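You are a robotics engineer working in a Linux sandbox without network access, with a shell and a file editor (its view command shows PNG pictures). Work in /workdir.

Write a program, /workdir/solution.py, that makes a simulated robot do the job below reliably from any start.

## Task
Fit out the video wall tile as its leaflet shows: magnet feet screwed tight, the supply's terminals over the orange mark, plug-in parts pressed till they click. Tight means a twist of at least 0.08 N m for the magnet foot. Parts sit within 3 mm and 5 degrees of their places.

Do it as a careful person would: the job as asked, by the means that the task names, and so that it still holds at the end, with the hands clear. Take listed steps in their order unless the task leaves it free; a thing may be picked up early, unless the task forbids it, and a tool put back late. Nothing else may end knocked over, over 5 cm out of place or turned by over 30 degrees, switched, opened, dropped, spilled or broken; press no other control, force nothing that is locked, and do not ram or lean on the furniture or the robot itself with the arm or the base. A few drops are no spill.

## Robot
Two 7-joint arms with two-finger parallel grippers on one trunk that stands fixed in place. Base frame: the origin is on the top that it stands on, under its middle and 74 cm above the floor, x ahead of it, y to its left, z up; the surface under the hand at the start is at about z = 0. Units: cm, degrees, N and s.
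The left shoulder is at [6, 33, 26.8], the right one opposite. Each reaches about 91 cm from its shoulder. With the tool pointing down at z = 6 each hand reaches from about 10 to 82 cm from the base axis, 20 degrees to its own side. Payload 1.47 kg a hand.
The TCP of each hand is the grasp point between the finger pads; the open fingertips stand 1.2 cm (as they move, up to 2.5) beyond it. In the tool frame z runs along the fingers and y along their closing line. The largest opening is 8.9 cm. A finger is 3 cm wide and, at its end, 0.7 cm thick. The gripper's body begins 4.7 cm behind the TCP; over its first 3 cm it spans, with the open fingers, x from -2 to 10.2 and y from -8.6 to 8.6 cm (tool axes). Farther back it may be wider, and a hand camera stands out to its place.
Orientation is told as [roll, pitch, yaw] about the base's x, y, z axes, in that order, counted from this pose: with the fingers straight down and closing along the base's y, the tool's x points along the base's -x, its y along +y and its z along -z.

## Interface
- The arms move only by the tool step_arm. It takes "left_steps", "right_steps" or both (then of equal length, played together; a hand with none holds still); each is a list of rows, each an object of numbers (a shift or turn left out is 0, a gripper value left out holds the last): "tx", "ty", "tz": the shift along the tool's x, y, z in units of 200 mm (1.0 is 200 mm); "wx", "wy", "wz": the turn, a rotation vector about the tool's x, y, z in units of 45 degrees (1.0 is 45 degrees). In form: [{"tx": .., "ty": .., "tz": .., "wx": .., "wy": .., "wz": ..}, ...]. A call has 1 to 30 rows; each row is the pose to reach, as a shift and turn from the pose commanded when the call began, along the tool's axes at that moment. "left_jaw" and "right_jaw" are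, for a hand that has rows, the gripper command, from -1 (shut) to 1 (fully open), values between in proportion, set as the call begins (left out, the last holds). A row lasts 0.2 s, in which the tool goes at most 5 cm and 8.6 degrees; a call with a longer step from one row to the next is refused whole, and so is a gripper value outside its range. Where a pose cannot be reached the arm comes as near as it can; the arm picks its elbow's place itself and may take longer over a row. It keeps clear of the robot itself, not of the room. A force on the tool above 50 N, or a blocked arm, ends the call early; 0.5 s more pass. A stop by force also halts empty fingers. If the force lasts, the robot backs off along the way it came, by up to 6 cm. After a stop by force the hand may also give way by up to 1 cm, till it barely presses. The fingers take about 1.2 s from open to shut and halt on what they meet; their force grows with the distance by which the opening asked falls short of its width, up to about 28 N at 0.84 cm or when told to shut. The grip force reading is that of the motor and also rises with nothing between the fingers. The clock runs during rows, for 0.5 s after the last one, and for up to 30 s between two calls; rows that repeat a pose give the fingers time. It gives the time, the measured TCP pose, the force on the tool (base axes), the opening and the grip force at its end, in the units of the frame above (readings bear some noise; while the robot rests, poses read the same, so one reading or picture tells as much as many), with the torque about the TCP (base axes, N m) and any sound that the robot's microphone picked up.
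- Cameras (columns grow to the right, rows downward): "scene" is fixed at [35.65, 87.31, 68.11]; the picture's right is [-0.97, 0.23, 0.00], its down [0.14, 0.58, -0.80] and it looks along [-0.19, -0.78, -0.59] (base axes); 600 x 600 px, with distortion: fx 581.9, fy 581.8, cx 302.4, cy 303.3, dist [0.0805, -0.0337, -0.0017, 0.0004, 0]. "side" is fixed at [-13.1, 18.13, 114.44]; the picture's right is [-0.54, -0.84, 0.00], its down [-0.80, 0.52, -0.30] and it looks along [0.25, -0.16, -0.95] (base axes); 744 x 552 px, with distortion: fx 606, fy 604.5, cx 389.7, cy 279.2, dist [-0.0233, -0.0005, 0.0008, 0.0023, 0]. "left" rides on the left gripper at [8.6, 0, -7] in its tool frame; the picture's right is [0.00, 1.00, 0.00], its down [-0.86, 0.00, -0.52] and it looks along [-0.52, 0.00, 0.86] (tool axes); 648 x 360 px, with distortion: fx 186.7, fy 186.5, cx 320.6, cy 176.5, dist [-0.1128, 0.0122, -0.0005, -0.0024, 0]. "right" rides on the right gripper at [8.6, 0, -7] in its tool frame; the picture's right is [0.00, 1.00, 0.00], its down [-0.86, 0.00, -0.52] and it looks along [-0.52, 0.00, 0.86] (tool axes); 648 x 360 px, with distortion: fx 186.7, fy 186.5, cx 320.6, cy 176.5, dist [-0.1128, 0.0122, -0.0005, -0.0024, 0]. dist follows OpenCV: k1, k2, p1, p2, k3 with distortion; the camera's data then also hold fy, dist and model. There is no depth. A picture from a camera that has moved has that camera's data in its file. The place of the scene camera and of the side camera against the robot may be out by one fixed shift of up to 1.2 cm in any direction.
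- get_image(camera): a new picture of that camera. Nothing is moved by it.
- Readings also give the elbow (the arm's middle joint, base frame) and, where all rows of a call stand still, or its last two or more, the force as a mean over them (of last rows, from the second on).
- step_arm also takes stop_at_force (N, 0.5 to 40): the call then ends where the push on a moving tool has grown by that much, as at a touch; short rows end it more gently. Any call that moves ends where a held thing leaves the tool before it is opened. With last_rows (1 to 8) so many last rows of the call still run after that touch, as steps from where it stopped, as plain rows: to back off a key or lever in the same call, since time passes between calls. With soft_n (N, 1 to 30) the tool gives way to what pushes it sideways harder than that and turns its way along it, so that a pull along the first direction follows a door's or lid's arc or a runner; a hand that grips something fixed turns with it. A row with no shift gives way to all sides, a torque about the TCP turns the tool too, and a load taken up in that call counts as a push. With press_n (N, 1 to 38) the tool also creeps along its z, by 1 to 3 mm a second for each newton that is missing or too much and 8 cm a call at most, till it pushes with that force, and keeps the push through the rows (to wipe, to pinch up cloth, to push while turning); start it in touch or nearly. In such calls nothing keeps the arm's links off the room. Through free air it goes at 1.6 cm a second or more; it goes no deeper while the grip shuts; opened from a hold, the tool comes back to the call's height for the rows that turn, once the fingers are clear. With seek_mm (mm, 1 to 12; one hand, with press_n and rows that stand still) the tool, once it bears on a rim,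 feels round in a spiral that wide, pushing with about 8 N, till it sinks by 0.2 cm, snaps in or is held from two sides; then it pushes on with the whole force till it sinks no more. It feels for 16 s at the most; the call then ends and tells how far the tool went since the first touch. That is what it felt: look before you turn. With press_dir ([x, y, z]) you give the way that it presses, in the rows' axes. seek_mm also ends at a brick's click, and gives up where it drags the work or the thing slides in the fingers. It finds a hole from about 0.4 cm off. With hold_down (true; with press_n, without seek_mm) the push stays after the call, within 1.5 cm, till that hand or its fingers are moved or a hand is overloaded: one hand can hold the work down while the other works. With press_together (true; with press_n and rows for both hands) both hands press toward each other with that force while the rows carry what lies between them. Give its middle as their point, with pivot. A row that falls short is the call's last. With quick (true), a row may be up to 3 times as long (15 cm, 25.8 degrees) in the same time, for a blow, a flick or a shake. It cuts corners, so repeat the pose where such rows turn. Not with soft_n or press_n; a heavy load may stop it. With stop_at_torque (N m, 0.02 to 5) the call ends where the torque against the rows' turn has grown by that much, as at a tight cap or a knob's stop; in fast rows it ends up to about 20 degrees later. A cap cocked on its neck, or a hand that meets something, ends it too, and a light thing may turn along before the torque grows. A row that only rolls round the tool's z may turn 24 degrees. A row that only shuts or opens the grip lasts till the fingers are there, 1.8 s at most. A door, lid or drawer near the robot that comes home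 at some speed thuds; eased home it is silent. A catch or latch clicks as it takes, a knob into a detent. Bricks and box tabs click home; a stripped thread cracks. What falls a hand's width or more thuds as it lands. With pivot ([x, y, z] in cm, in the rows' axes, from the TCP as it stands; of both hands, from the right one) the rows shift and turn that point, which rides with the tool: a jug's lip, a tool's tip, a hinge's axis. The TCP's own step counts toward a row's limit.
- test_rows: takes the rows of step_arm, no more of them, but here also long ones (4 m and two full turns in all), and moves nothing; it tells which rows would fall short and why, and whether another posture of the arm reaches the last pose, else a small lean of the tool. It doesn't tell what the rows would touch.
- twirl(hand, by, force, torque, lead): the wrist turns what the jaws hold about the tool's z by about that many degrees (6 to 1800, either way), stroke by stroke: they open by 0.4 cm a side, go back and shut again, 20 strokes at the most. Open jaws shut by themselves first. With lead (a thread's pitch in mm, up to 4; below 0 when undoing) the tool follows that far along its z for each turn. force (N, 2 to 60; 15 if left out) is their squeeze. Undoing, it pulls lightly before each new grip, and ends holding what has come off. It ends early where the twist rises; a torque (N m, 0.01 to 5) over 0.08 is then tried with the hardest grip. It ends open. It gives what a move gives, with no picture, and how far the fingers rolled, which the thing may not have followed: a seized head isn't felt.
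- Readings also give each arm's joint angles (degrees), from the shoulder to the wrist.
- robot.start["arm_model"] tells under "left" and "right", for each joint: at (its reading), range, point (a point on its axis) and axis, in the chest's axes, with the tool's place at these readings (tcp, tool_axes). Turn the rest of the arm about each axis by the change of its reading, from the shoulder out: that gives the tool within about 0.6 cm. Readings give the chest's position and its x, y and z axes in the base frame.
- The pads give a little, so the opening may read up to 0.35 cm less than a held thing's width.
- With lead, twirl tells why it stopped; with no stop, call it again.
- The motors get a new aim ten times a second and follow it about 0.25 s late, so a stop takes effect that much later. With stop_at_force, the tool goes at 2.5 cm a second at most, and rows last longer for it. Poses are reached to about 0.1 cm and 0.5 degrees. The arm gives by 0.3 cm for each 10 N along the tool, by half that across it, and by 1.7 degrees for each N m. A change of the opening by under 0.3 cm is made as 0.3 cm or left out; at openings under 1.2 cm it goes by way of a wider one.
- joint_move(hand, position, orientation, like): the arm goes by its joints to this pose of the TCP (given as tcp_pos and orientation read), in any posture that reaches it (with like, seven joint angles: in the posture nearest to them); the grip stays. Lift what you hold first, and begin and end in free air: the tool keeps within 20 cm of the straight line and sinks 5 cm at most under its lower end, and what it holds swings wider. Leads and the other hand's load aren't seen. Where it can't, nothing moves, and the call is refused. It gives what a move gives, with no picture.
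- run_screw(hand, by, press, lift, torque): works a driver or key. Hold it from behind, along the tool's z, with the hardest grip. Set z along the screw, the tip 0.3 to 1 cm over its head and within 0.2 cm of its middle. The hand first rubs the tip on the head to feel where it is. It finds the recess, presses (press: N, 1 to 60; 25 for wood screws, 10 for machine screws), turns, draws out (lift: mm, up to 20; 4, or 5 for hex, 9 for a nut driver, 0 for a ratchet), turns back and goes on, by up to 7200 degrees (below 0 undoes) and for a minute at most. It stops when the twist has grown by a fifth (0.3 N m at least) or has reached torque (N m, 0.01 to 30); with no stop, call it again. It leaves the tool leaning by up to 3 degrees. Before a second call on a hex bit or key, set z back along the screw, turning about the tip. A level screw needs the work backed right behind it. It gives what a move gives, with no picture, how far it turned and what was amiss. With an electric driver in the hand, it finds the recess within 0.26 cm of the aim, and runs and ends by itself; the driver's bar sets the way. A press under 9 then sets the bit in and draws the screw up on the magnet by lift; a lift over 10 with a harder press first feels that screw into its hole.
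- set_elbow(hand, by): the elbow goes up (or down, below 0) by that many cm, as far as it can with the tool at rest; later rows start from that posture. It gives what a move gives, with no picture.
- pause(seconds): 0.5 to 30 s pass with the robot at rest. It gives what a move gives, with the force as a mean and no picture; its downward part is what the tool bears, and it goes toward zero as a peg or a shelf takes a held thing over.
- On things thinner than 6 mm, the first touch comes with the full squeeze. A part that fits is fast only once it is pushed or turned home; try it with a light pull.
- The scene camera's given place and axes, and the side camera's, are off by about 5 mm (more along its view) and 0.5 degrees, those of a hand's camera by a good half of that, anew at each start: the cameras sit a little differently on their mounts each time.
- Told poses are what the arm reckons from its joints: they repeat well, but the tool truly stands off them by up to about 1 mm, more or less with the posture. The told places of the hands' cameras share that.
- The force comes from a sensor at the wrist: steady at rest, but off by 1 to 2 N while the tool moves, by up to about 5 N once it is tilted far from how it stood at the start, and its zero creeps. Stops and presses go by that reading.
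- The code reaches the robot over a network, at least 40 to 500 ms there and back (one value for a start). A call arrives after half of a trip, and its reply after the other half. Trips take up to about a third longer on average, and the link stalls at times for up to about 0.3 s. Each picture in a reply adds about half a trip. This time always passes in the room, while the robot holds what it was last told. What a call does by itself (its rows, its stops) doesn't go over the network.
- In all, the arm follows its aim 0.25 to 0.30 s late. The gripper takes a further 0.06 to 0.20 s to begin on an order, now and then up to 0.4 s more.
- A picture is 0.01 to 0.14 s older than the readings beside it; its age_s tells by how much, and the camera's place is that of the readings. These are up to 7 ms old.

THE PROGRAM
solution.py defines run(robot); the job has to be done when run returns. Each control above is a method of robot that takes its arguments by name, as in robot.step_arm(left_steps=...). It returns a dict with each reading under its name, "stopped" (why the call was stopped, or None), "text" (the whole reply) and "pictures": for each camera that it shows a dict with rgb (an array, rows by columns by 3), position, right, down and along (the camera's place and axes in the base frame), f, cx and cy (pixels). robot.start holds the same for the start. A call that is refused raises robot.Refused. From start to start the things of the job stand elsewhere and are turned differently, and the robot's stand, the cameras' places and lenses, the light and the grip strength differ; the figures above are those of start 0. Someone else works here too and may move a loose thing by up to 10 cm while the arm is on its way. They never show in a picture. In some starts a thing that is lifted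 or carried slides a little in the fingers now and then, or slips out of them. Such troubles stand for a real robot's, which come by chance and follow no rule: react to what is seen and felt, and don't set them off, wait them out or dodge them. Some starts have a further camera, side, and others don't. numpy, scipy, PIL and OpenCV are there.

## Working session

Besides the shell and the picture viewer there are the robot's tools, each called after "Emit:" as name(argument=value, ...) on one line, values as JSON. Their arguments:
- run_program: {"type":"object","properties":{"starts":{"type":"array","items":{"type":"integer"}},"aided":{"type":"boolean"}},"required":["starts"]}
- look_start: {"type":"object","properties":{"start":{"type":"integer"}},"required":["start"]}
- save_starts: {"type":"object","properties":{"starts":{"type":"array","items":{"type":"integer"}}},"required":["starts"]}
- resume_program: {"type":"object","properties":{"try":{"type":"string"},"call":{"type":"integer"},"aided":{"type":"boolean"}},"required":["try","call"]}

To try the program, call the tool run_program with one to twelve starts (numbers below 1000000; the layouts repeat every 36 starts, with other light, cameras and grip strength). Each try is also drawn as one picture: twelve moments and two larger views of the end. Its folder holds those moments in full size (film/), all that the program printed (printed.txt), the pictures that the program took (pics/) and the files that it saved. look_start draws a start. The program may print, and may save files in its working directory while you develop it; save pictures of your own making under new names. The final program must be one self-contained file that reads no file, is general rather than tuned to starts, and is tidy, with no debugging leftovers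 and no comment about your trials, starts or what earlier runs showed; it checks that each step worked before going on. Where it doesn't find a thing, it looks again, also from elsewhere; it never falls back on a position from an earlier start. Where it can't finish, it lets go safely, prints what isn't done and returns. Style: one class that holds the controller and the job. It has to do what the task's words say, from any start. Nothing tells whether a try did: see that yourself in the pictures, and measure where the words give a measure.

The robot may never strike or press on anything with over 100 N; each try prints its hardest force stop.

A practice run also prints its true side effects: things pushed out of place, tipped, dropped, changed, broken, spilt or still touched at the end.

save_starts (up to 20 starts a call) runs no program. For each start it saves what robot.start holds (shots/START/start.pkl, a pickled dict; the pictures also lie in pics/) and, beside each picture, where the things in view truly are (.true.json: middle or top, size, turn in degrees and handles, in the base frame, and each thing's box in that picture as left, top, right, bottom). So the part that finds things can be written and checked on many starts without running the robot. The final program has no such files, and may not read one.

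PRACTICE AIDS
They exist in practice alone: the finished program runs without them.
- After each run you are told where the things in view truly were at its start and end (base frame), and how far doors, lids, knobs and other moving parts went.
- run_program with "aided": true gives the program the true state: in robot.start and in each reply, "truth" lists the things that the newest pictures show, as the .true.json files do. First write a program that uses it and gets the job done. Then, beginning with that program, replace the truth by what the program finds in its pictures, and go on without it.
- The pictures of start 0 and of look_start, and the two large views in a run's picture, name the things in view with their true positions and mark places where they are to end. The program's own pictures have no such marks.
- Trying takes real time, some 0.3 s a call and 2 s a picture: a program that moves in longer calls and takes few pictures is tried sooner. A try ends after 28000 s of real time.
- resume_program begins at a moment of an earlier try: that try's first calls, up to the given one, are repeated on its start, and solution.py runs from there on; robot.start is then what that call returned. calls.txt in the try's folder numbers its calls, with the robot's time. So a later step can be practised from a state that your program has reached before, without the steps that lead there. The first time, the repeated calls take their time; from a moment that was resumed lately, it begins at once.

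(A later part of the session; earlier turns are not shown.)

Emit:
run_program(starts=[204,205,206,207,208,209,210,211,212,213,214,215], aided=true)

```text
start 204: the program ran to its end; ended at 2363 s after 1167 calls; force stops 0; side effects: none; picture: runs/083_start204/film.png
truly, at the start (base frame, cm): power supply middle [19.0, -26.5, 1.5], turned -35.0 degrees; hub cover middle [41.7, -28.5, 1.5], turned -92.0 degrees; magnet foot middle [18.0, 31.0, 1.2], turned 123.0 degrees; magnet foot middle [43.6, 17.5, 1.2], turned -89.0 degrees; magnet foot middle [28.1, 39.7, 1.2], turned -30.0 degrees; magnet foot middle [17.6, 21.2, 1.2], turned 109.0 degrees; locating pin middle [21.7, 4.8, 0.8], turned -158.0 degrees; locating pin middle [34.1, 40.6, 0.7], turned 9.0 degrees; side lock middle [46.9, 42.7, 0.8], turned 70.0 degrees; side lock middle [57.0, 27.9, 0.8], turned 114.0 degrees; power inlet middle [52.0, -28.2, 1.4], turned -19.0 degrees; power outlet middle [51.6, -35.2, 1.4], turned -103.0 degrees; carrying handle middle [58.2, 37.3, 0.7], turned -84.0 degrees; hub board middle [32.5, -23.0, 0.9], turned -92.0 degrees; receiving card middle [40.1, -43.9, 0.8], turned 64.0 degrees; lock holder middle [43.5, 28.0, 0.7], turned -90.0 degrees
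truly, at the end (base frame, cm): power supply middle [31.2, 1.0, 3.9], turned -90.0 degrees; hub cover middle [37.9, 0.9, 3.9], turned 90.0 degrees; magnet foot middle [26.4, 11.0, 3.9], turned 74.0 degrees; magnet foot middle [46.6, -9.2, 3.9], turned -94.0 degrees; magnet foot middle [26.4, -9.2, 3.9], turned 83.0 degrees; magnet foot middle [46.6, 11.0, 3.9], turned 130.0 degrees; locating pin middle [47.1, -4.3, 4.1], turned 173.0 degrees; locating pin middle [47.0, 6.1, 4.1], turned -173.0 degrees; side lock middle [36.5, -9.3, 3.7], turned 90.0 degrees; side lock middle [36.5, 11.1, 3.7], turned -90.0 degrees; power inlet middle [26.3, 5.5, 4.0], turned 146.0 degrees; power outlet middle [26.3, -3.7, 4.0], turned 17.0 degrees; carrying handle middle [43.5, 0.9, 4.7], turned 90.0 degrees; hub board middle [37.9, 0.9, 3.4], turned -90.0 degrees; receiving card middle [37.9, 1.0, 4.1], turned -90.0 degrees; narrow led module middle [28.9, 65.0, 6.4], turned -90.0 degrees
fitted 15 t 2363.2

start 205: the program ran to its end; ended at 2331 s after 1144 calls; force stops 0; side effects: none; picture: runs/083_start205/film.png
truly, at the start (base frame, cm): power supply middle [32.9, -34.9, 1.5], turned -10.0 degrees; hub cover middle [44.4, -47.4, 1.5], turned 37.0 degrees; magnet foot middle [54.7, 27.4, 1.2], turned 6.0 degrees; magnet foot middle [32.6, 8.4, 1.2], turned -2.0 degrees; magnet foot middle [17.4, 9.0, 1.2], turned 61.0 degrees; magnet foot middle [30.4, 32.3, 1.2], turned 111.0 degrees; locating pin middle [16.7, 15.7, 0.7], turned -131.0 degrees; locating pin middle [11.5, 16.7, 0.7], turned -74.0 degrees; side lock middle [15.4, -4.9, 0.8], turned -31.0 degrees; side lock middle [48.4, 31.7, 0.8], turned 7.0 degrees; power inlet middle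 [48.4, -28.7, 1.4], turned 4.0 degrees; power outlet middle [26.0, -42.2, 1.4], turned -122.0 degrees; carrying handle middle [39.6, 27.5, 0.7], turned -147.0 degrees; hub board middle [16.2, -33.9, 0.9], turned 78.0 degrees; receiving card middle [18.7, -46.0, 0.8], turned -71.0 degrees; video wall tile middle [36.5, -9.0, 2.2], turned -90.0 degrees
truly, at the end (base frame, cm): power supply middle [31.2, -9.1, 3.9], turned -90.0 degrees; hub cover middle [37.9, -9.1, 3.9], turned 90.0 degrees; magnet foot middle [26.4, 1.0, 3.9], turned -124.0 degrees; magnet foot middle [26.4, -19.2, 3.9], turned 80.0 degrees; magnet foot middle [46.6, 1.0, 3.9], turned 147.0 degrees; magnet foot middle [46.6, -19.2, 3.9], turned -31.0 degrees; locating pin middle [47.0, -14.3, 4.1], turned -171.0 degrees; locating pin middle [47.1, -3.9, 4.1], turned -173.0 degrees; side lock middle [36.5, 1.1, 3.7], turned -90.0 degrees; side lock middle [36.5, -19.3, 3.7], turned 90.0 degrees; power inlet middle [26.3, -4.5, 4.0], turned 49.0 degrees; power outlet middle [26.3, -13.7, 4.0], turned -152.0 degrees; carrying handle middle [43.5, -9.1, 4.7], turned 90.0 degrees; hub board middle [37.9, -9.1, 3.4], turned 90.0 degrees; receiving card middle [37.9, -9.0, 4.0], turned 90.0 degrees; narrow led module middle [28.9, 55.0, 6.4], turned -90.0 degrees
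fitted 15 t 2330.6

start 206: the program ran to its end; ended at 1998 s after 1031 calls; force stops 0; side effects: none; picture: runs/083_start206/film.png
truly, at the start (base frame, cm): power supply middle [28.0, -33.0, 1.5], turned -9.0 degrees; hub cover middle [43.8, -35.8, 1.5], turned -95.0 degrees; magnet foot middle [12.9, 14.2, 1.2], turned 2.0 degrees; magnet foot middle [58.0, 23.4, 1.2], turned -72.0 degrees; magnet foot middle [37.9, 30.1, 1.2], turned 7.0 degrees; magnet foot middle [12.4, -5.4, 1.2], turned -116.0 degrees; locating pin middle [39.0, 7.4, 0.7], turned -107.0 degrees; locating pin middle [15.0, 4.7, 0.7], turned -6.0 degrees; side lock middle [26.8, 6.6, 0.8], turned -97.0 degrees; side lock middle [45.0, 7.3, 0.8], turned -69.0 degrees; power inlet middle [29.4, -45.7, 1.4], turned 109.0 degrees; power outlet middle [33.8, -51.7, 1.4], turned 92.0 degrees; carrying handle middle [47.1, 18.0, 2.6], turned -90.0 degrees; hub board middle [18.4, -51.0, 0.9], turned -79.0 degrees; receiving card middle [56.3, -36.8, 0.8], turned -87.0 degrees; video wall tile middle [36.5, -9.0, 2.2], turned -90.0 degrees
truly, at the end (base frame, cm): power supply middle [31.3, -8.9, 3.9], turned -90.0 degrees; hub cover middle [38.0, -9.0, 3.9], turned -90.0 degrees; magnet foot middle [46.6, -19.1, 3.9], turned -101.0 degrees; magnet foot middle [26.4, -19.1, 3.9], turned -169.0 degrees; magnet foot middle [46.6, 1.1, 3.9], turned 85.0 degrees; magnet foot middle [26.4, 1.1, 3.9], turned -111.0 degrees; locating pin middle [47.1, -14.2, 4.1], turned 164.0 degrees; locating pin middle [47.1, -3.8, 4.1], turned -8.0 degrees; side lock middle [36.5, -19.2, 3.7], turned 90.0 degrees; side lock middle [36.5, 1.2, 3.7], turned -90.0 degrees; power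 inlet middle [26.3, -4.4, 4.0], turned 48.0 degrees; power outlet middle [26.3, -13.6, 4.0], turned 47.0 degrees; carrying handle middle [43.5, -9.0, 4.7], turned -90.0 degrees; hub board middle [37.9, -9.0, 3.4], turned 90.0 degrees; receiving card middle [37.9, -9.0, 4.0], turned 90.0 degrees; narrow led module middle [28.9, 55.0, 6.4], turned -90.0 degrees
fitted 15 t 1998.1

start 207: the program ran to its end; ended at 2277 s after 1019 calls; force stops 0; side effects: none; picture: runs/083_start207/film.png
truly, at the start (base frame, cm): power supply middle [11.2, -17.3, 1.5], turned -103.0 degrees; hub cover middle [38.4, -38.3, 1.5], turned 93.0 degrees; magnet foot middle [16.4, -5.5, 1.2], turned 20.0 degrees; magnet foot middle [23.1, 18.6, 1.2], turned 104.0 degrees; magnet foot middle [46.8, 17.4, 1.2], turned 169.0 degrees; magnet foot middle [6.7, 23.0, 1.2], turned 113.0 degrees; locating pin middle [25.6, 36.7, 0.6], turned 92.0 degrees; locating pin middle [16.4, 0.6, 0.7], turned 153.0 degrees; side lock middle [16.8, 13.9, 0.8], turned -79.0 degrees; side lock middle [16.9, 34.7, 0.8], turned -131.0 degrees; power inlet middle [46.5, -24.9, 1.4], turned 136.0 degrees; power outlet middle [21.4, -23.4, 1.4], turned -65.0 degrees; carrying handle middle [35.7, 23.9, 2.1], turned -89.0 degrees; hub board middle [34.9, -22.2, 0.9], turned -59.0 degrees; receiving card middle [54.8, -38.9, 0.8], turned 154.0 degrees; tile leaflet middle [62.4, 1.0, 13.3], turned -90.0 degrees
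truly, at the end (base frame, cm): power supply middle [31.2, 1.0, 3.9], turned -90.0 degrees; hub cover middle [37.9, 0.9, 3.9], turned 90.0 degrees; magnet foot middle [46.6, 11.1, 3.9], turned -92.0 degrees; magnet foot middle [46.5, -9.1, 3.9], turned 85.0 degrees; magnet foot middle [26.3, -9.1, 3.9], turned 87.0 degrees; magnet foot middle [26.4, 11.1, 3.9], turned 149.0 degrees; locating pin middle [47.0, 6.2, 4.1], turned 9.0 degrees; locating pin middle [47.0, -4.2, 4.1], turned 6.0 degrees; side lock middle [36.4, -9.2, 3.7], turned -90.0 degrees; side lock middle [36.5, 11.2, 3.7], turned -90.0 degrees; power inlet middle [26.2, 5.6, 4.0], turned -179.0 degrees; power outlet middle [26.2, -3.6, 4.0], turned -80.0 degrees; carrying handle middle [43.4, 1.0, 4.7], turned -90.0 degrees; hub board middle [37.8, 1.0, 3.4], turned -90.0 degrees; narrow led module middle [28.9, 65.0, 6.4], turned -90.0 degrees; narrow led module middle [34.3, 65.0, 6.4], turned -90.0 degrees
fitted 15 t 2277.1

start 208: the program ran to its end; ended at 2732 s after 1418 calls; force stops 0; side effects: none; picture: runs/083_start208/film.png
truly, at the start (base frame, cm): power supply middle [21.7, -36.8, 1.5], turned 31.0 degrees; hub cover middle [37.4, -29.6, 1.5], turned 149.0 degrees; magnet foot middle [35.6, 38.7, 1.2], turned 138.0 degrees; magnet foot middle [20.0, 37.9, 1.2], turned -69.0 degrees; magnet foot middle [51.5, 24.2, 1.2], turned -18.0 degrees; magnet foot middle [43.5, 11.5, 1.2], turned 110.0 degrees; locating pin middle [38.5, 14.0, 0.7], turned -95.0 degrees; locating pin middle [29.8, 15.8, 0.7], turned -121.0 degrees; side lock middle [11.6, 4.5, 0.8], turned -33.0 degrees; side lock middle [-0.4, 21.0, 0.8], turned 32.0 degrees; power inlet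 middle [19.1, -46.7, 1.4], turned -92.0 degrees; power outlet middle [48.9, -29.7, 1.4], turned 83.0 degrees; carrying handle middle [7.7, 16.4, 0.7], turned -83.0 degrees; hub board middle [12.8, -9.3, 0.9], turned -91.0 degrees; receiving card middle [43.1, -45.2, 0.8], turned 85.0 degrees; tile leaflet middle [56.6, -2.8, 13.3], turned -90.0 degrees
truly, at the end (base frame, cm): power supply middle [26.2, -3.9, 3.9], turned -90.0 degrees; hub cover middle [32.8, -3.9, 3.9], turned 90.0 degrees; magnet foot middle [21.4, 6.1, 3.9], turned -94.0 degrees; magnet foot middle [41.6, 6.1, 3.9], turned -160.0 degrees; magnet foot middle [21.4, -14.1, 3.9], turned -90.0 degrees; magnet foot middle [41.6, -14.1, 3.9], turned 76.0 degrees; locating pin middle [42.0, -9.1, 4.1], turned -171.0 degrees; locating pin middle [42.0, 1.3, 4.1], turned -109.0 degrees; side lock middle [31.5, 6.2, 3.7], turned 90.0 degrees; side lock middle [31.5, -14.2, 3.7], turned -90.0 degrees; power inlet middle [21.3, 0.6, 4.0], turned -137.0 degrees; power outlet middle [21.3, -8.6, 4.0], turned 155.0 degrees; carrying handle middle [38.5, -4.0, 4.7], turned 90.0 degrees; hub board middle [32.9, -4.0, 3.4], turned -90.0 degrees; narrow led module middle [23.9, 60.0, 6.4], turned -90.0 degrees; narrow led module middle [29.3, 60.0, 6.4], turned -90.0 degrees
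fitted 15 t 2731.4

start 209: the program ran to its end; ended at 2798 s after 1208 calls; force stops 0; side effects: none; picture: runs/083_start209/film.png
truly, at the start (base frame, cm): power supply middle [7.5, -62.8, 1.5], turned 17.0 degrees; hub cover middle [53.9, -80.7, 1.5], turned -161.0 degrees; magnet foot middle [18.1, -43.3, 1.2], turned 179.0 degrees; magnet foot middle [35.7, -12.5, 1.2], turned -101.0 degrees; magnet foot middle [31.4, -32.2, 1.0], turned -171.0 degrees; magnet foot middle [11.6, -18.8, 1.2], turned -158.0 degrees; locating pin middle [16.2, -49.2, 0.7], turned -99.0 degrees; locating pin middle [30.7, -7.0, 0.7], turned 76.0 degrees; side lock middle [47.1, -7.3, 0.8], turned -118.0 degrees; side lock middle [39.7, -26.6, 1.6], turned -81.0 degrees; power inlet middle [41.5, -93.4, 1.4], turned -27.0 degrees; power outlet middle [23.0, -68.6, 1.4], turned 17.0 degrees; carrying handle middle [56.9, -16.2, 0.7], turned -123.0 degrees; hub board middle [30.0, -85.3, 0.9], turned -154.0 degrees; receiving card middle [35.4, -71.4, 0.8], turned -69.0 degrees; knurled knob middle [43.0, 3.0, 0.9], turned -90.0 degrees
truly, at the end (base frame, cm): power supply middle [31.2, -48.9, 3.9], turned -90.0 degrees; hub cover middle [37.9, -48.9, 3.9], turned -90.0 degrees; magnet foot middle [26.4, -59.0, 3.9], turned -8.0 degrees; magnet foot middle [46.6, -38.9, 3.9], turned -48.0 degrees; magnet foot middle [26.4, -38.8, 3.9], turned -22.0 degrees; magnet foot middle [46.6, -59.1, 3.9], turned 104.0 degrees; locating pin middle [47.1, -43.8, 4.1], turned -11.0 degrees; locating pin middle [47.1, -54.2, 4.1], turned 175.0 degrees; side lock middle [36.5, -38.7, 3.7], turned -90.0 degrees; side lock middle [36.5, -59.1, 3.7], turned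 -90.0 degrees; power inlet middle [26.3, -44.3, 4.0], turned 62.0 degrees; power outlet middle [26.3, -53.5, 4.0], turned -27.0 degrees; carrying handle middle [43.5, -49.0, 4.7], turned -90.0 degrees; hub board middle [37.9, -49.0, 3.4], turned 90.0 degrees; receiving card middle [37.9, -49.0, 4.1], turned -89.0 degrees; video wall tile middle [36.5, -48.9, 2.2], turned -90.0 degrees
fitted 15 t 2797.8

start 210: the program ran to its end; ended at 2834 s after 1462 calls; force stops 0; side effects: none; picture: runs/083_start210/film.png
truly, at the start (base frame, cm): power supply middle [30.4, -65.3, 1.5], turned 157.0 degrees; hub cover middle [18.5, -79.7, 1.5], turned -56.0 degrees; magnet foot middle [21.3, -1.0, 1.2], turned 77.0 degrees; magnet foot middle [43.2, -21.9, 1.2], turned -150.0 degrees; magnet foot middle [36.9, -1.0, 1.2], turned 136.0 degrees; magnet foot middle [19.2, -26.6, 1.2], turned 66.0 degrees; locating pin middle [38.0, -22.5, 0.7], turned -17.0 degrees; locating pin middle [18.9, -35.8, 0.7], turned 79.0 degrees; side lock middle [11.2, -19.4, 0.8], turned -51.0 degrees; side lock middle [60.1, -13.2, 0.8], turned 62.0 degrees; power inlet middle [46.4, -57.4, 1.4], turned 60.0 degrees; power outlet middle [37.5, -56.0, 1.4], turned -128.0 degrees; carrying handle middle [46.2, -1.2, 0.7], turned 8.0 degrees; hub board middle [4.2, -51.0, 0.9], turned -63.0 degrees; receiving card middle [45.2, -65.0, 0.8], turned -40.0 degrees; lock holder middle [43.5, -12.0, 0.7], turned -90.0 degrees
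truly, at the end (base frame, cm): power supply middle [31.2, -39.0, 3.9], turned -90.0 degrees; hub cover middle [37.9, -38.9, 3.9], turned -90.0 degrees; magnet foot middle [46.6, -49.1, 3.9], turned 162.0 degrees; magnet foot middle [46.6, -28.9, 3.9], turned 20.0 degrees; magnet foot middle [26.4, -28.9, 3.9], turned 65.0 degrees; magnet foot middle [26.4, -49.1, 3.9], turned -25.0 degrees; locating pin middle [47.1, -33.8, 4.1], turned -3.0 degrees; locating pin middle [47.1, -44.2, 4.2], turned -23.0 degrees; side lock middle [36.5, -49.2, 3.7], turned 90.0 degrees; side lock middle [36.5, -28.8, 3.7], turned 90.0 degrees; power inlet middle [26.3, -34.4, 4.0], turned -60.0 degrees; power outlet middle [26.3, -43.6, 4.0], turned -23.0 degrees; carrying handle middle [43.5, -39.0, 4.7], turned -90.0 degrees; hub board middle [37.9, -39.0, 3.4], turned -90.0 degrees; receiving card middle [37.8, -38.9, 4.1], turned 90.0 degrees; post holder middle [40.5, 62.0, 1.4], turned -90.0 degrees
fitted 15 t 2833.6

start 211: the program ran to its end; ended at 2329 s after 1336 calls; force stops 2, the hardest at 50 N; side effects: none; picture: runs/083_start211/film.png
truly, at the start (base frame, cm): power supply middle [25.1, -50.9, 1.5], turned 22.0 degrees; hub cover middle [31.3, -27.9, 1.5], turned -2.0 degrees; magnet foot middle [18.0, 2.1, 1.2], turned -66.0 degrees; magnet foot middle [20.6, 8.0, 1.2], turned -107.0 degrees; magnet foot middle [12.0, 21.5, 1.2], turned 46.0 degrees; magnet foot middle [32.8, 7.7, 1.2], turned -157.0 degrees; locating pin middle [12.9, -4.7, 0.7], turned 158.0 degrees; locating pin middle [28.3, 7.4, 0.7], turned -168.0 degrees; side lock middle [55.3, 25.8, 0.8], turned 30.0 degrees; side lock middle [18.1, -5.2, 0.8],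 turned 8.0 degrees; power inlet middle [62.2, -47.3, 1.4], turned -146.0 degrees; power outlet middle [42.1, -42.4, 1.4], turned 12.0 degrees; carrying handle middle [10.3, 7.3, 0.7], turned -65.0 degrees; hub board middle [16.1, -25.5, 0.9], turned -87.0 degrees; receiving card middle [21.0, -36.5, 0.8], turned -1.0 degrees; tile leaflet middle [62.6, -10.7, 13.3], turned -89.0 degrees
truly, at the end (base frame, cm): power supply middle [31.2, -9.1, 3.9], turned -90.0 degrees; hub cover middle [37.9, -9.0, 3.9], turned 90.0 degrees; magnet foot middle [46.6, -19.1, 3.9], turned 146.0 degrees; magnet foot middle [46.6, 1.1, 3.9], turned -38.0 degrees; magnet foot middle [26.4, 1.1, 3.9], turned 157.0 degrees; magnet foot middle [26.4, -19.1, 3.9], turned -74.0 degrees; locating pin middle [47.1, -14.2, 4.1], turned -170.0 degrees; locating pin middle [47.1, -3.8, 4.1], turned -175.0 degrees; side lock middle [36.5, 1.2, 3.7], turned -90.0 degrees; side lock middle [36.5, -19.2, 3.7], turned 90.0 degrees; power inlet middle [26.3, -4.4, 4.0], turned -86.0 degrees; power outlet middle [26.3, -13.6, 4.0], turned 148.0 degrees; carrying handle middle [43.5, -9.0, 4.7], turned 90.0 degrees; hub board middle [37.9, -9.0, 3.4], turned -90.0 degrees; receiving card middle [37.9, -9.0, 4.1], turned 90.0 degrees; narrow led module middle [45.1, 55.0, 6.4], turned -90.0 degrees
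fitted 15 t 2329.2

start 212: the program ran to its end; ended at 2257 s after 1118 calls; force stops 1, the hardest at 50 N; side effects: none; picture: runs/083_start212/film.png
truly, at the start (base frame, cm): power supply middle [25.1, -35.8, 1.5], turned -87.0 degrees; hub cover middle [52.5, -55.7, 1.5], turned 166.0 degrees; magnet foot middle [22.6, 37.4, 1.2], turned -39.0 degrees; magnet foot middle [13.8, 10.3, 1.2], turned 4.0 degrees; magnet foot middle [56.7, 19.1, 1.2], turned -150.0 degrees; magnet foot middle [13.4, -2.3, 1.2], turned 168.0 degrees; locating pin middle [19.7, -11.8, 0.7], turned 97.0 degrees; locating pin middle [33.0, 6.9, 0.7], turned 65.0 degrees; side lock middle [42.5, 9.2, 0.8], turned 85.0 degrees; side lock middle [9.4, 16.3, 0.8], turned 123.0 degrees; power inlet middle [41.9, -51.3, 1.4], turned 3.0 degrees; power outlet middle [17.5, -22.9, 1.4], turned 8.0 degrees; carrying handle middle [43.6, 34.9, 0.7], turned -177.0 degrees; hub board middle [34.2, -39.6, 0.9], turned -87.0 degrees; receiving card middle [16.5, -48.0, 0.8], turned 1.0 degrees; lock holder middle [43.5, 18.0, 0.7], turned -90.0 degrees
truly, at the end (base frame, cm): power supply middle [31.2, -8.9, 3.9], turned -90.0 degrees; hub cover middle [37.9, -9.0, 3.9], turned -90.0 degrees; magnet foot middle [26.4, -19.1, 3.9], turned -55.0 degrees; magnet foot middle [46.6, 1.1, 3.9], turned -57.0 degrees; magnet foot middle [26.4, 1.1, 3.9], turned 152.0 degrees; magnet foot middle [46.6, -19.1, 3.9], turned 58.0 degrees; locating pin middle [47.1, -14.2, 4.1], turned 173.0 degrees; locating pin middle [47.1, -3.8, 4.1], turned 168.0 degrees; side lock middle [36.5, 1.2, 3.7], turned -90.0 degrees; side lock middle [36.5, -19.2, 3.7], turned 90.0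 degrees; power inlet middle [26.3, -4.4, 4.0], turned -41.0 degrees; power outlet middle [26.3, -13.6, 4.0], turned -7.0 degrees; carrying handle middle [43.5, -9.0, 4.7], turned -90.0 degrees; hub board middle [37.9, -9.0, 3.4], turned -90.0 degrees; receiving card middle [37.9, -9.0, 4.0], turned -90.0 degrees; narrow led module middle [28.9, 55.0, 6.4], turned -90.0 degrees
fitted 15 t 2257.3

start 213: the program ran to its end; ended at 2437 s after 1179 calls; force stops 2, the hardest at 50 N; side effects: none; picture: runs/083_start213/film.png
truly, at the start (base frame, cm): power supply middle [20.5, -33.0, 1.5], turned -83.0 degrees; hub cover middle [36.0, -25.1, 1.5], turned -171.0 degrees; magnet foot middle [16.7, 38.4, 1.2], turned 125.0 degrees; magnet foot middle [12.3, 22.9, 1.2], turned -110.0 degrees; magnet foot middle [45.8, 39.7, 1.2], turned 94.0 degrees; magnet foot middle [14.6, 6.4, 1.2], turned -93.0 degrees; locating pin middle [17.3, 15.1, 0.7], turned 0.0 degrees; locating pin middle [13.8, -2.9, 0.7], turned 130.0 degrees; side lock middle [18.4, 30.6, 0.8], turned -167.0 degrees; side lock middle [31.2, 42.2, 0.8], turned 60.0 degrees; power inlet middle [32.1, -39.1, 1.4], turned 111.0 degrees; power outlet middle [43.6, -37.0, 1.4], turned 91.0 degrees; carrying handle middle [48.8, 21.1, 0.7], turned 53.0 degrees; hub board middle [56.2, -36.6, 0.9], turned -171.0 degrees; receiving card middle [53.5, -46.3, 0.8], turned 162.0 degrees; tile leaflet middle [62.4, 1.0, 13.3], turned -90.0 degrees
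truly, at the end (base frame, cm): power supply middle [31.2, 1.0, 3.9], turned -90.0 degrees; hub cover middle [37.9, 1.0, 3.9], turned 90.0 degrees; magnet foot middle [46.5, -9.2, 3.9], turned 169.0 degrees; magnet foot middle [26.3, 11.0, 3.9], turned 31.0 degrees; magnet foot middle [26.3, -9.2, 3.9], turned -24.0 degrees; magnet foot middle [46.5, 11.0, 3.9], turned -9.0 degrees; locating pin middle [47.0, -4.3, 4.1], turned 6.0 degrees; locating pin middle [47.0, 6.1, 4.1], turned -169.0 degrees; side lock middle [36.4, -9.3, 3.7], turned -90.0 degrees; side lock middle [36.4, 11.1, 3.7], turned -90.0 degrees; power inlet middle [26.2, 5.5, 4.0], turned 6.0 degrees; power outlet middle [26.2, -3.7, 4.0], turned 165.0 degrees; carrying handle middle [43.4, 0.9, 4.7], turned 90.0 degrees; hub board middle [37.8, 0.9, 3.4], turned -90.0 degrees; receiving card middle [37.9, 0.9, 4.1], turned -90.0 degrees; narrow led module middle [28.9, 65.0, 6.4], turned -90.0 degrees
fitted 15 t 2437.0

start 214: the program ran to its end; ended at 2488 s after 1207 calls; force stops 0; side effects: none; picture: runs/083_start214/film.png
truly, at the start (base frame, cm): power supply middle [16.7, -47.1, 1.5], turned -94.0 degrees; hub cover middle [40.4, -31.4, 1.5], turned 175.0 degrees; magnet foot middle [36.2, 7.3, 1.2], turned -87.0 degrees; magnet foot middle [52.7, 21.2, 1.2], turned 95.0 degrees; magnet foot middle [37.1, 33.3, 1.2], turned 160.0 degrees; magnet foot middle [9.9, 7.1, 1.2], turned 150.0 degrees; locating pin middle [8.8, 18.2, 0.7], turned -7.0 degrees; locating pin middle [35.5, 16.6, 0.7], turned 46.0 degrees; side lock middle [44.8, 29.7, 0.8], turned 149.0 degrees; side lock middle [18.4, -0.3, 0.8], turned 138.0 degrees; power inlet middle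 [13.6, -20.3, 1.4], turned 125.0 degrees; power outlet middle [26.1, -40.1, 1.4], turned -124.0 degrees; carrying handle middle [24.8, 32.0, 0.7], turned 180.0 degrees; hub board middle [37.3, -47.2, 0.9], turned 40.0 degrees; receiving card middle [51.5, -52.3, 0.8], turned -65.0 degrees; lock holder middle [43.5, 18.0, 0.7], turned -90.0 degrees
truly, at the end (base frame, cm): power supply middle [31.2, -9.1, 3.9], turned -90.0 degrees; hub cover middle [37.9, -9.1, 3.9], turned -90.0 degrees; magnet foot middle [46.6, 1.1, 3.9], turned -23.0 degrees; magnet foot middle [46.6, -19.1, 3.9], turned 18.0 degrees; magnet foot middle [26.4, -19.2, 3.9], turned 62.0 degrees; magnet foot middle [26.4, 1.0, 3.9], turned -97.0 degrees; locating pin middle [47.1, -3.8, 4.2], turned -166.0 degrees; locating pin middle [47.1, -14.2, 4.1], turned -11.0 degrees; side lock middle [36.5, -19.3, 3.7], turned -90.0 degrees; side lock middle [36.5, 1.1, 3.7], turned -90.0 degrees; power inlet middle [26.3, -4.5, 4.0], turned 110.0 degrees; power outlet middle [26.3, -13.7, 4.0], turned 86.0 degrees; carrying handle middle [43.5, -9.0, 4.7], turned 90.0 degrees; hub board middle [37.9, -9.0, 3.4], turned -90.0 degrees; receiving card middle [37.9, -9.1, 4.1], turned 90.0 degrees; narrow led module middle [28.9, 55.0, 6.4], turned -90.0 degrees
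fitted 15 t 2487.8

start 215: the program ran to its end; ended at 2442 s after 1220 calls; force stops 0; side effects: none; picture: runs/083_start215/film.png
truly, at the start (base frame, cm): power supply middle [24.2, -41.0, 1.5], turned -153.0 degrees; hub cover middle [47.2, -50.9, 1.5], turned 94.0 degrees; magnet foot middle [14.1, -3.5, 1.2], turned -25.0 degrees; magnet foot middle [40.7, -2.6, 1.2], turned 19.0 degrees; magnet foot middle [45.8, -2.8, 1.2], turned 131.0 degrees; magnet foot middle [17.2, 9.0, 1.2], turned -60.0 degrees; locating pin middle [14.8, 18.7, 0.7], turned -179.0 degrees; locating pin middle [33.4, 19.9, 0.7], turned 115.0 degrees; side lock middle [40.8, 11.2, 1.6], turned -90.0 degrees; side lock middle [58.1, 11.8, 0.8], turned 115.0 degrees; power inlet middle [11.8, -46.5, 1.4], turned -110.0 degrees; power outlet middle [37.7, -52.1, 1.4], turned -80.0 degrees; carrying handle middle [46.9, 19.7, 0.7], turned 166.0 degrees; hub board middle [33.8, -65.7, 0.9], turned -165.0 degrees; receiving card middle [38.2, -40.3, 0.8], turned 62.0 degrees; video wall tile middle [36.5, -19.0, 2.2], turned -90.0 degrees
truly, at the end (base frame, cm): power supply middle [31.2, -18.9, 3.9], turned -90.0 degrees; hub cover middle [37.9, -19.0, 3.9], turned -90.0 degrees; magnet foot middle [26.4, -29.0, 3.9], turned -31.0 degrees; magnet foot middle [46.6, -8.9, 3.9], turned 149.0 degrees; magnet foot middle [26.4, -8.8, 3.9], turned -56.0 degrees; magnet foot middle [46.6, -29.1, 3.9], turned 38.0 degrees; locating pin middle [47.0, -13.8, 4.1], turned -1.0 degrees; locating pin middle [47.1, -24.2, 4.1], turned 11.0 degrees; side lock middle [36.5, -29.1, 3.7], turned -90.0 degrees; side lock middle [36.5, -8.7, 3.7], turned 90.0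 degrees; power inlet middle [26.3, -14.3, 4.0], turned -2.0 degrees; power outlet middle [26.3, -23.5, 4.0], turned 176.0 degrees; carrying handle middle [43.5, -19.0, 4.7], turned 90.0 degrees; hub board middle [37.9, -18.9, 3.4], turned 90.0 degrees; receiving card middle [37.9, -18.9, 4.0], turned -90.0 degrees; narrow led module middle [28.9, 45.0, 6.4], turned -90.0 degrees
fitted 15 t 2442.0
```

```bash
cd /workdir; for s in 204 205 206 207 208 209 210 211 212 213 214 215; do echo "== $s"; grep -E "^\[[0-9]+\] [a-z ]+: |no travel|thud|shove |50 N" runs/083_start$s/log.txt | cut -c1-200; done
```

```text
== 204
[582] magnet foot: the fingers did not get hold of it
== 205
[1077] hub board: the arm cannot come down there
[1116] hub board: the arm cannot come down there
[1150] hub board: the arm cannot come down there
[1184] hub board: the arm cannot come down there
[1199] shove right push [2.5  4.33 0.  ] -0.01 [-0.61  0.35 -0.71]
[1244] hub board: the fingers had no room to take it
[1267] hub board: it had to be searched for
== 206
[1006] hub board: the fingers did not get hold of it
[1935] carrying handle: it is down, but no click was heard
== 207
[1711] side lock: the arm cannot come down there
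[1755] side lock: the arm cannot come down there
== 208
[141] magnet foot: it slipped out of the fingers
[158] magnet foot: it had to be searched for
[167] magnet foot: it is not where it was thought to be
[882] magnet foot: it is not where it was thought to be
[1212] hub board: it slipped out of the fingers
[1225] hub board: it had to be searched for
[1901] side lock: it had to be searched for
[1913] side lock: it is not where it was thought to be
[1924] side lock: it is not where it was thought to be
[1974] side lock: it had to be searched for
[2621] carrying handle: the fingers did not get hold of it
== 209
[2574] carrying handle: the fingers did not get hold of it
[2677] carrying handle: the fingers did not get hold of it
== 210
[822] magnet foot: it slipped out of the fingers
[886] magnet foot: it had to be searched for
[899] magnet foot: it is not where it was thought to be
[916] magnet foot: it is not where it was thought to be
[933] magnet foot: it is not where it was thought to be
[973] magnet foot: it had to be searched for
[1014] magnet foot: it is not where it was thought to be
[1028] magnet foot: it is not where it was thought to be
[1045] magnet foot: it is not where it was thought to be
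[1058] magnet foot: it is not where it was thought to be
[1072] magnet foot: it is not where it was thought to be
[1139] magnet foot: it had to be searched for
[1148] magnet foot: it is not where it was thought to be
[1163] magnet foot: it is not where it was thought to be
[1178] magnet foot: it is not where it was thought to be
[1190] magnet foot: it is not where it was thought to be
[1204] magnet foot: it is not where it was thought to be
[1241] magnet foot: it had to be searched for
[1369] magnet foot: the fingers did not get hold of it
[1387] magnet foot: it is not where it was thought to be
[1406] magnet foot: it is not where it was thought to be
[1418] magnet foot: it is not where it was thought to be
[1431] magnet foot: it is not where it was thought to be
[1467] magnet foot: it had to be searched for
[1797] hub board: it slipped out of the fingers
[1806] hub board: it had to be searched for
== 211
[342] magnet foot: it has turned in the fingers
[1142] no travel left True [77.73 62.57 -0.   42.93 -0.   74.5  77.22]
[1142] receiving card: there is no free way for the arm
[1237]   > step_arm r tcp [37.88 -9.07  7.26] F [-0.1 -0.9  2.4] mean None M [-0.02  0.04  0.03] w 0.0 | stopped in row 1 (right hand): passed its limit at 50 N (the readings are from after the stop) 
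[1346] power supply: the fingers did not get hold of it
[1906] side lock: it does not go into its socket
[2107]   > step_arm l tcp [47.08 -3.55  7.94] F [-0.5  0.7  2.4] mean None M [ 0.08 -0.05  0.02] w 0.0 | stopped in row 1 (left hand): passed its limit at 50 N (the readings are from after the stop) {
== 212
[1196]   > step_arm r tcp [37.97 -9.03  7.55] F [-0.1  0.   0.7] mean None M [-0.02  0.01 -0.05] w 0.0 | stopped in row 1 (right hand): passed its limit at 50 N (the readings are from after the stop) 
[1351] power supply: it slipped out of the fingers
[1398] no travel right True [-61.3 -25.4   0.9 115.1   0.4  90.3  -0.4]
[1456] power supply: it had to be searched for
== 213
[1289]   > step_arm r tcp [37.92  0.92  7.33] F [0.7 0.3 0.8] mean None M [-0.04  0.1  -0.04] w 0.0 | stopped in row 1 (right hand): passed its limit at 50 N (the readings are from after the stop) {'h
[1408] no travel left True [77.91 59.5  -0.   48.06 -0.01 72.44 -5.75]
[1408] power supply: there is no free way for the arm
[2184]   > step_arm l tcp [47.07 -4.28  8.  ] F [ 1.1  2.5 -0.4] mean None M [-0.32  0.12 -0.04] w 0.72 | stopped in row 1 (left hand): passed its limit at 50 N (the readings are from after the stop) 
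== 214
[589] magnet foot: the fingers did not get hold of it
[1995] locating pin: it slipped out of the fingers
[2018] locating pin: it had to be searched for
== 215
[1018] hub board: it slipped out of the fingers
[1048] hub board: it had to be searched for
```

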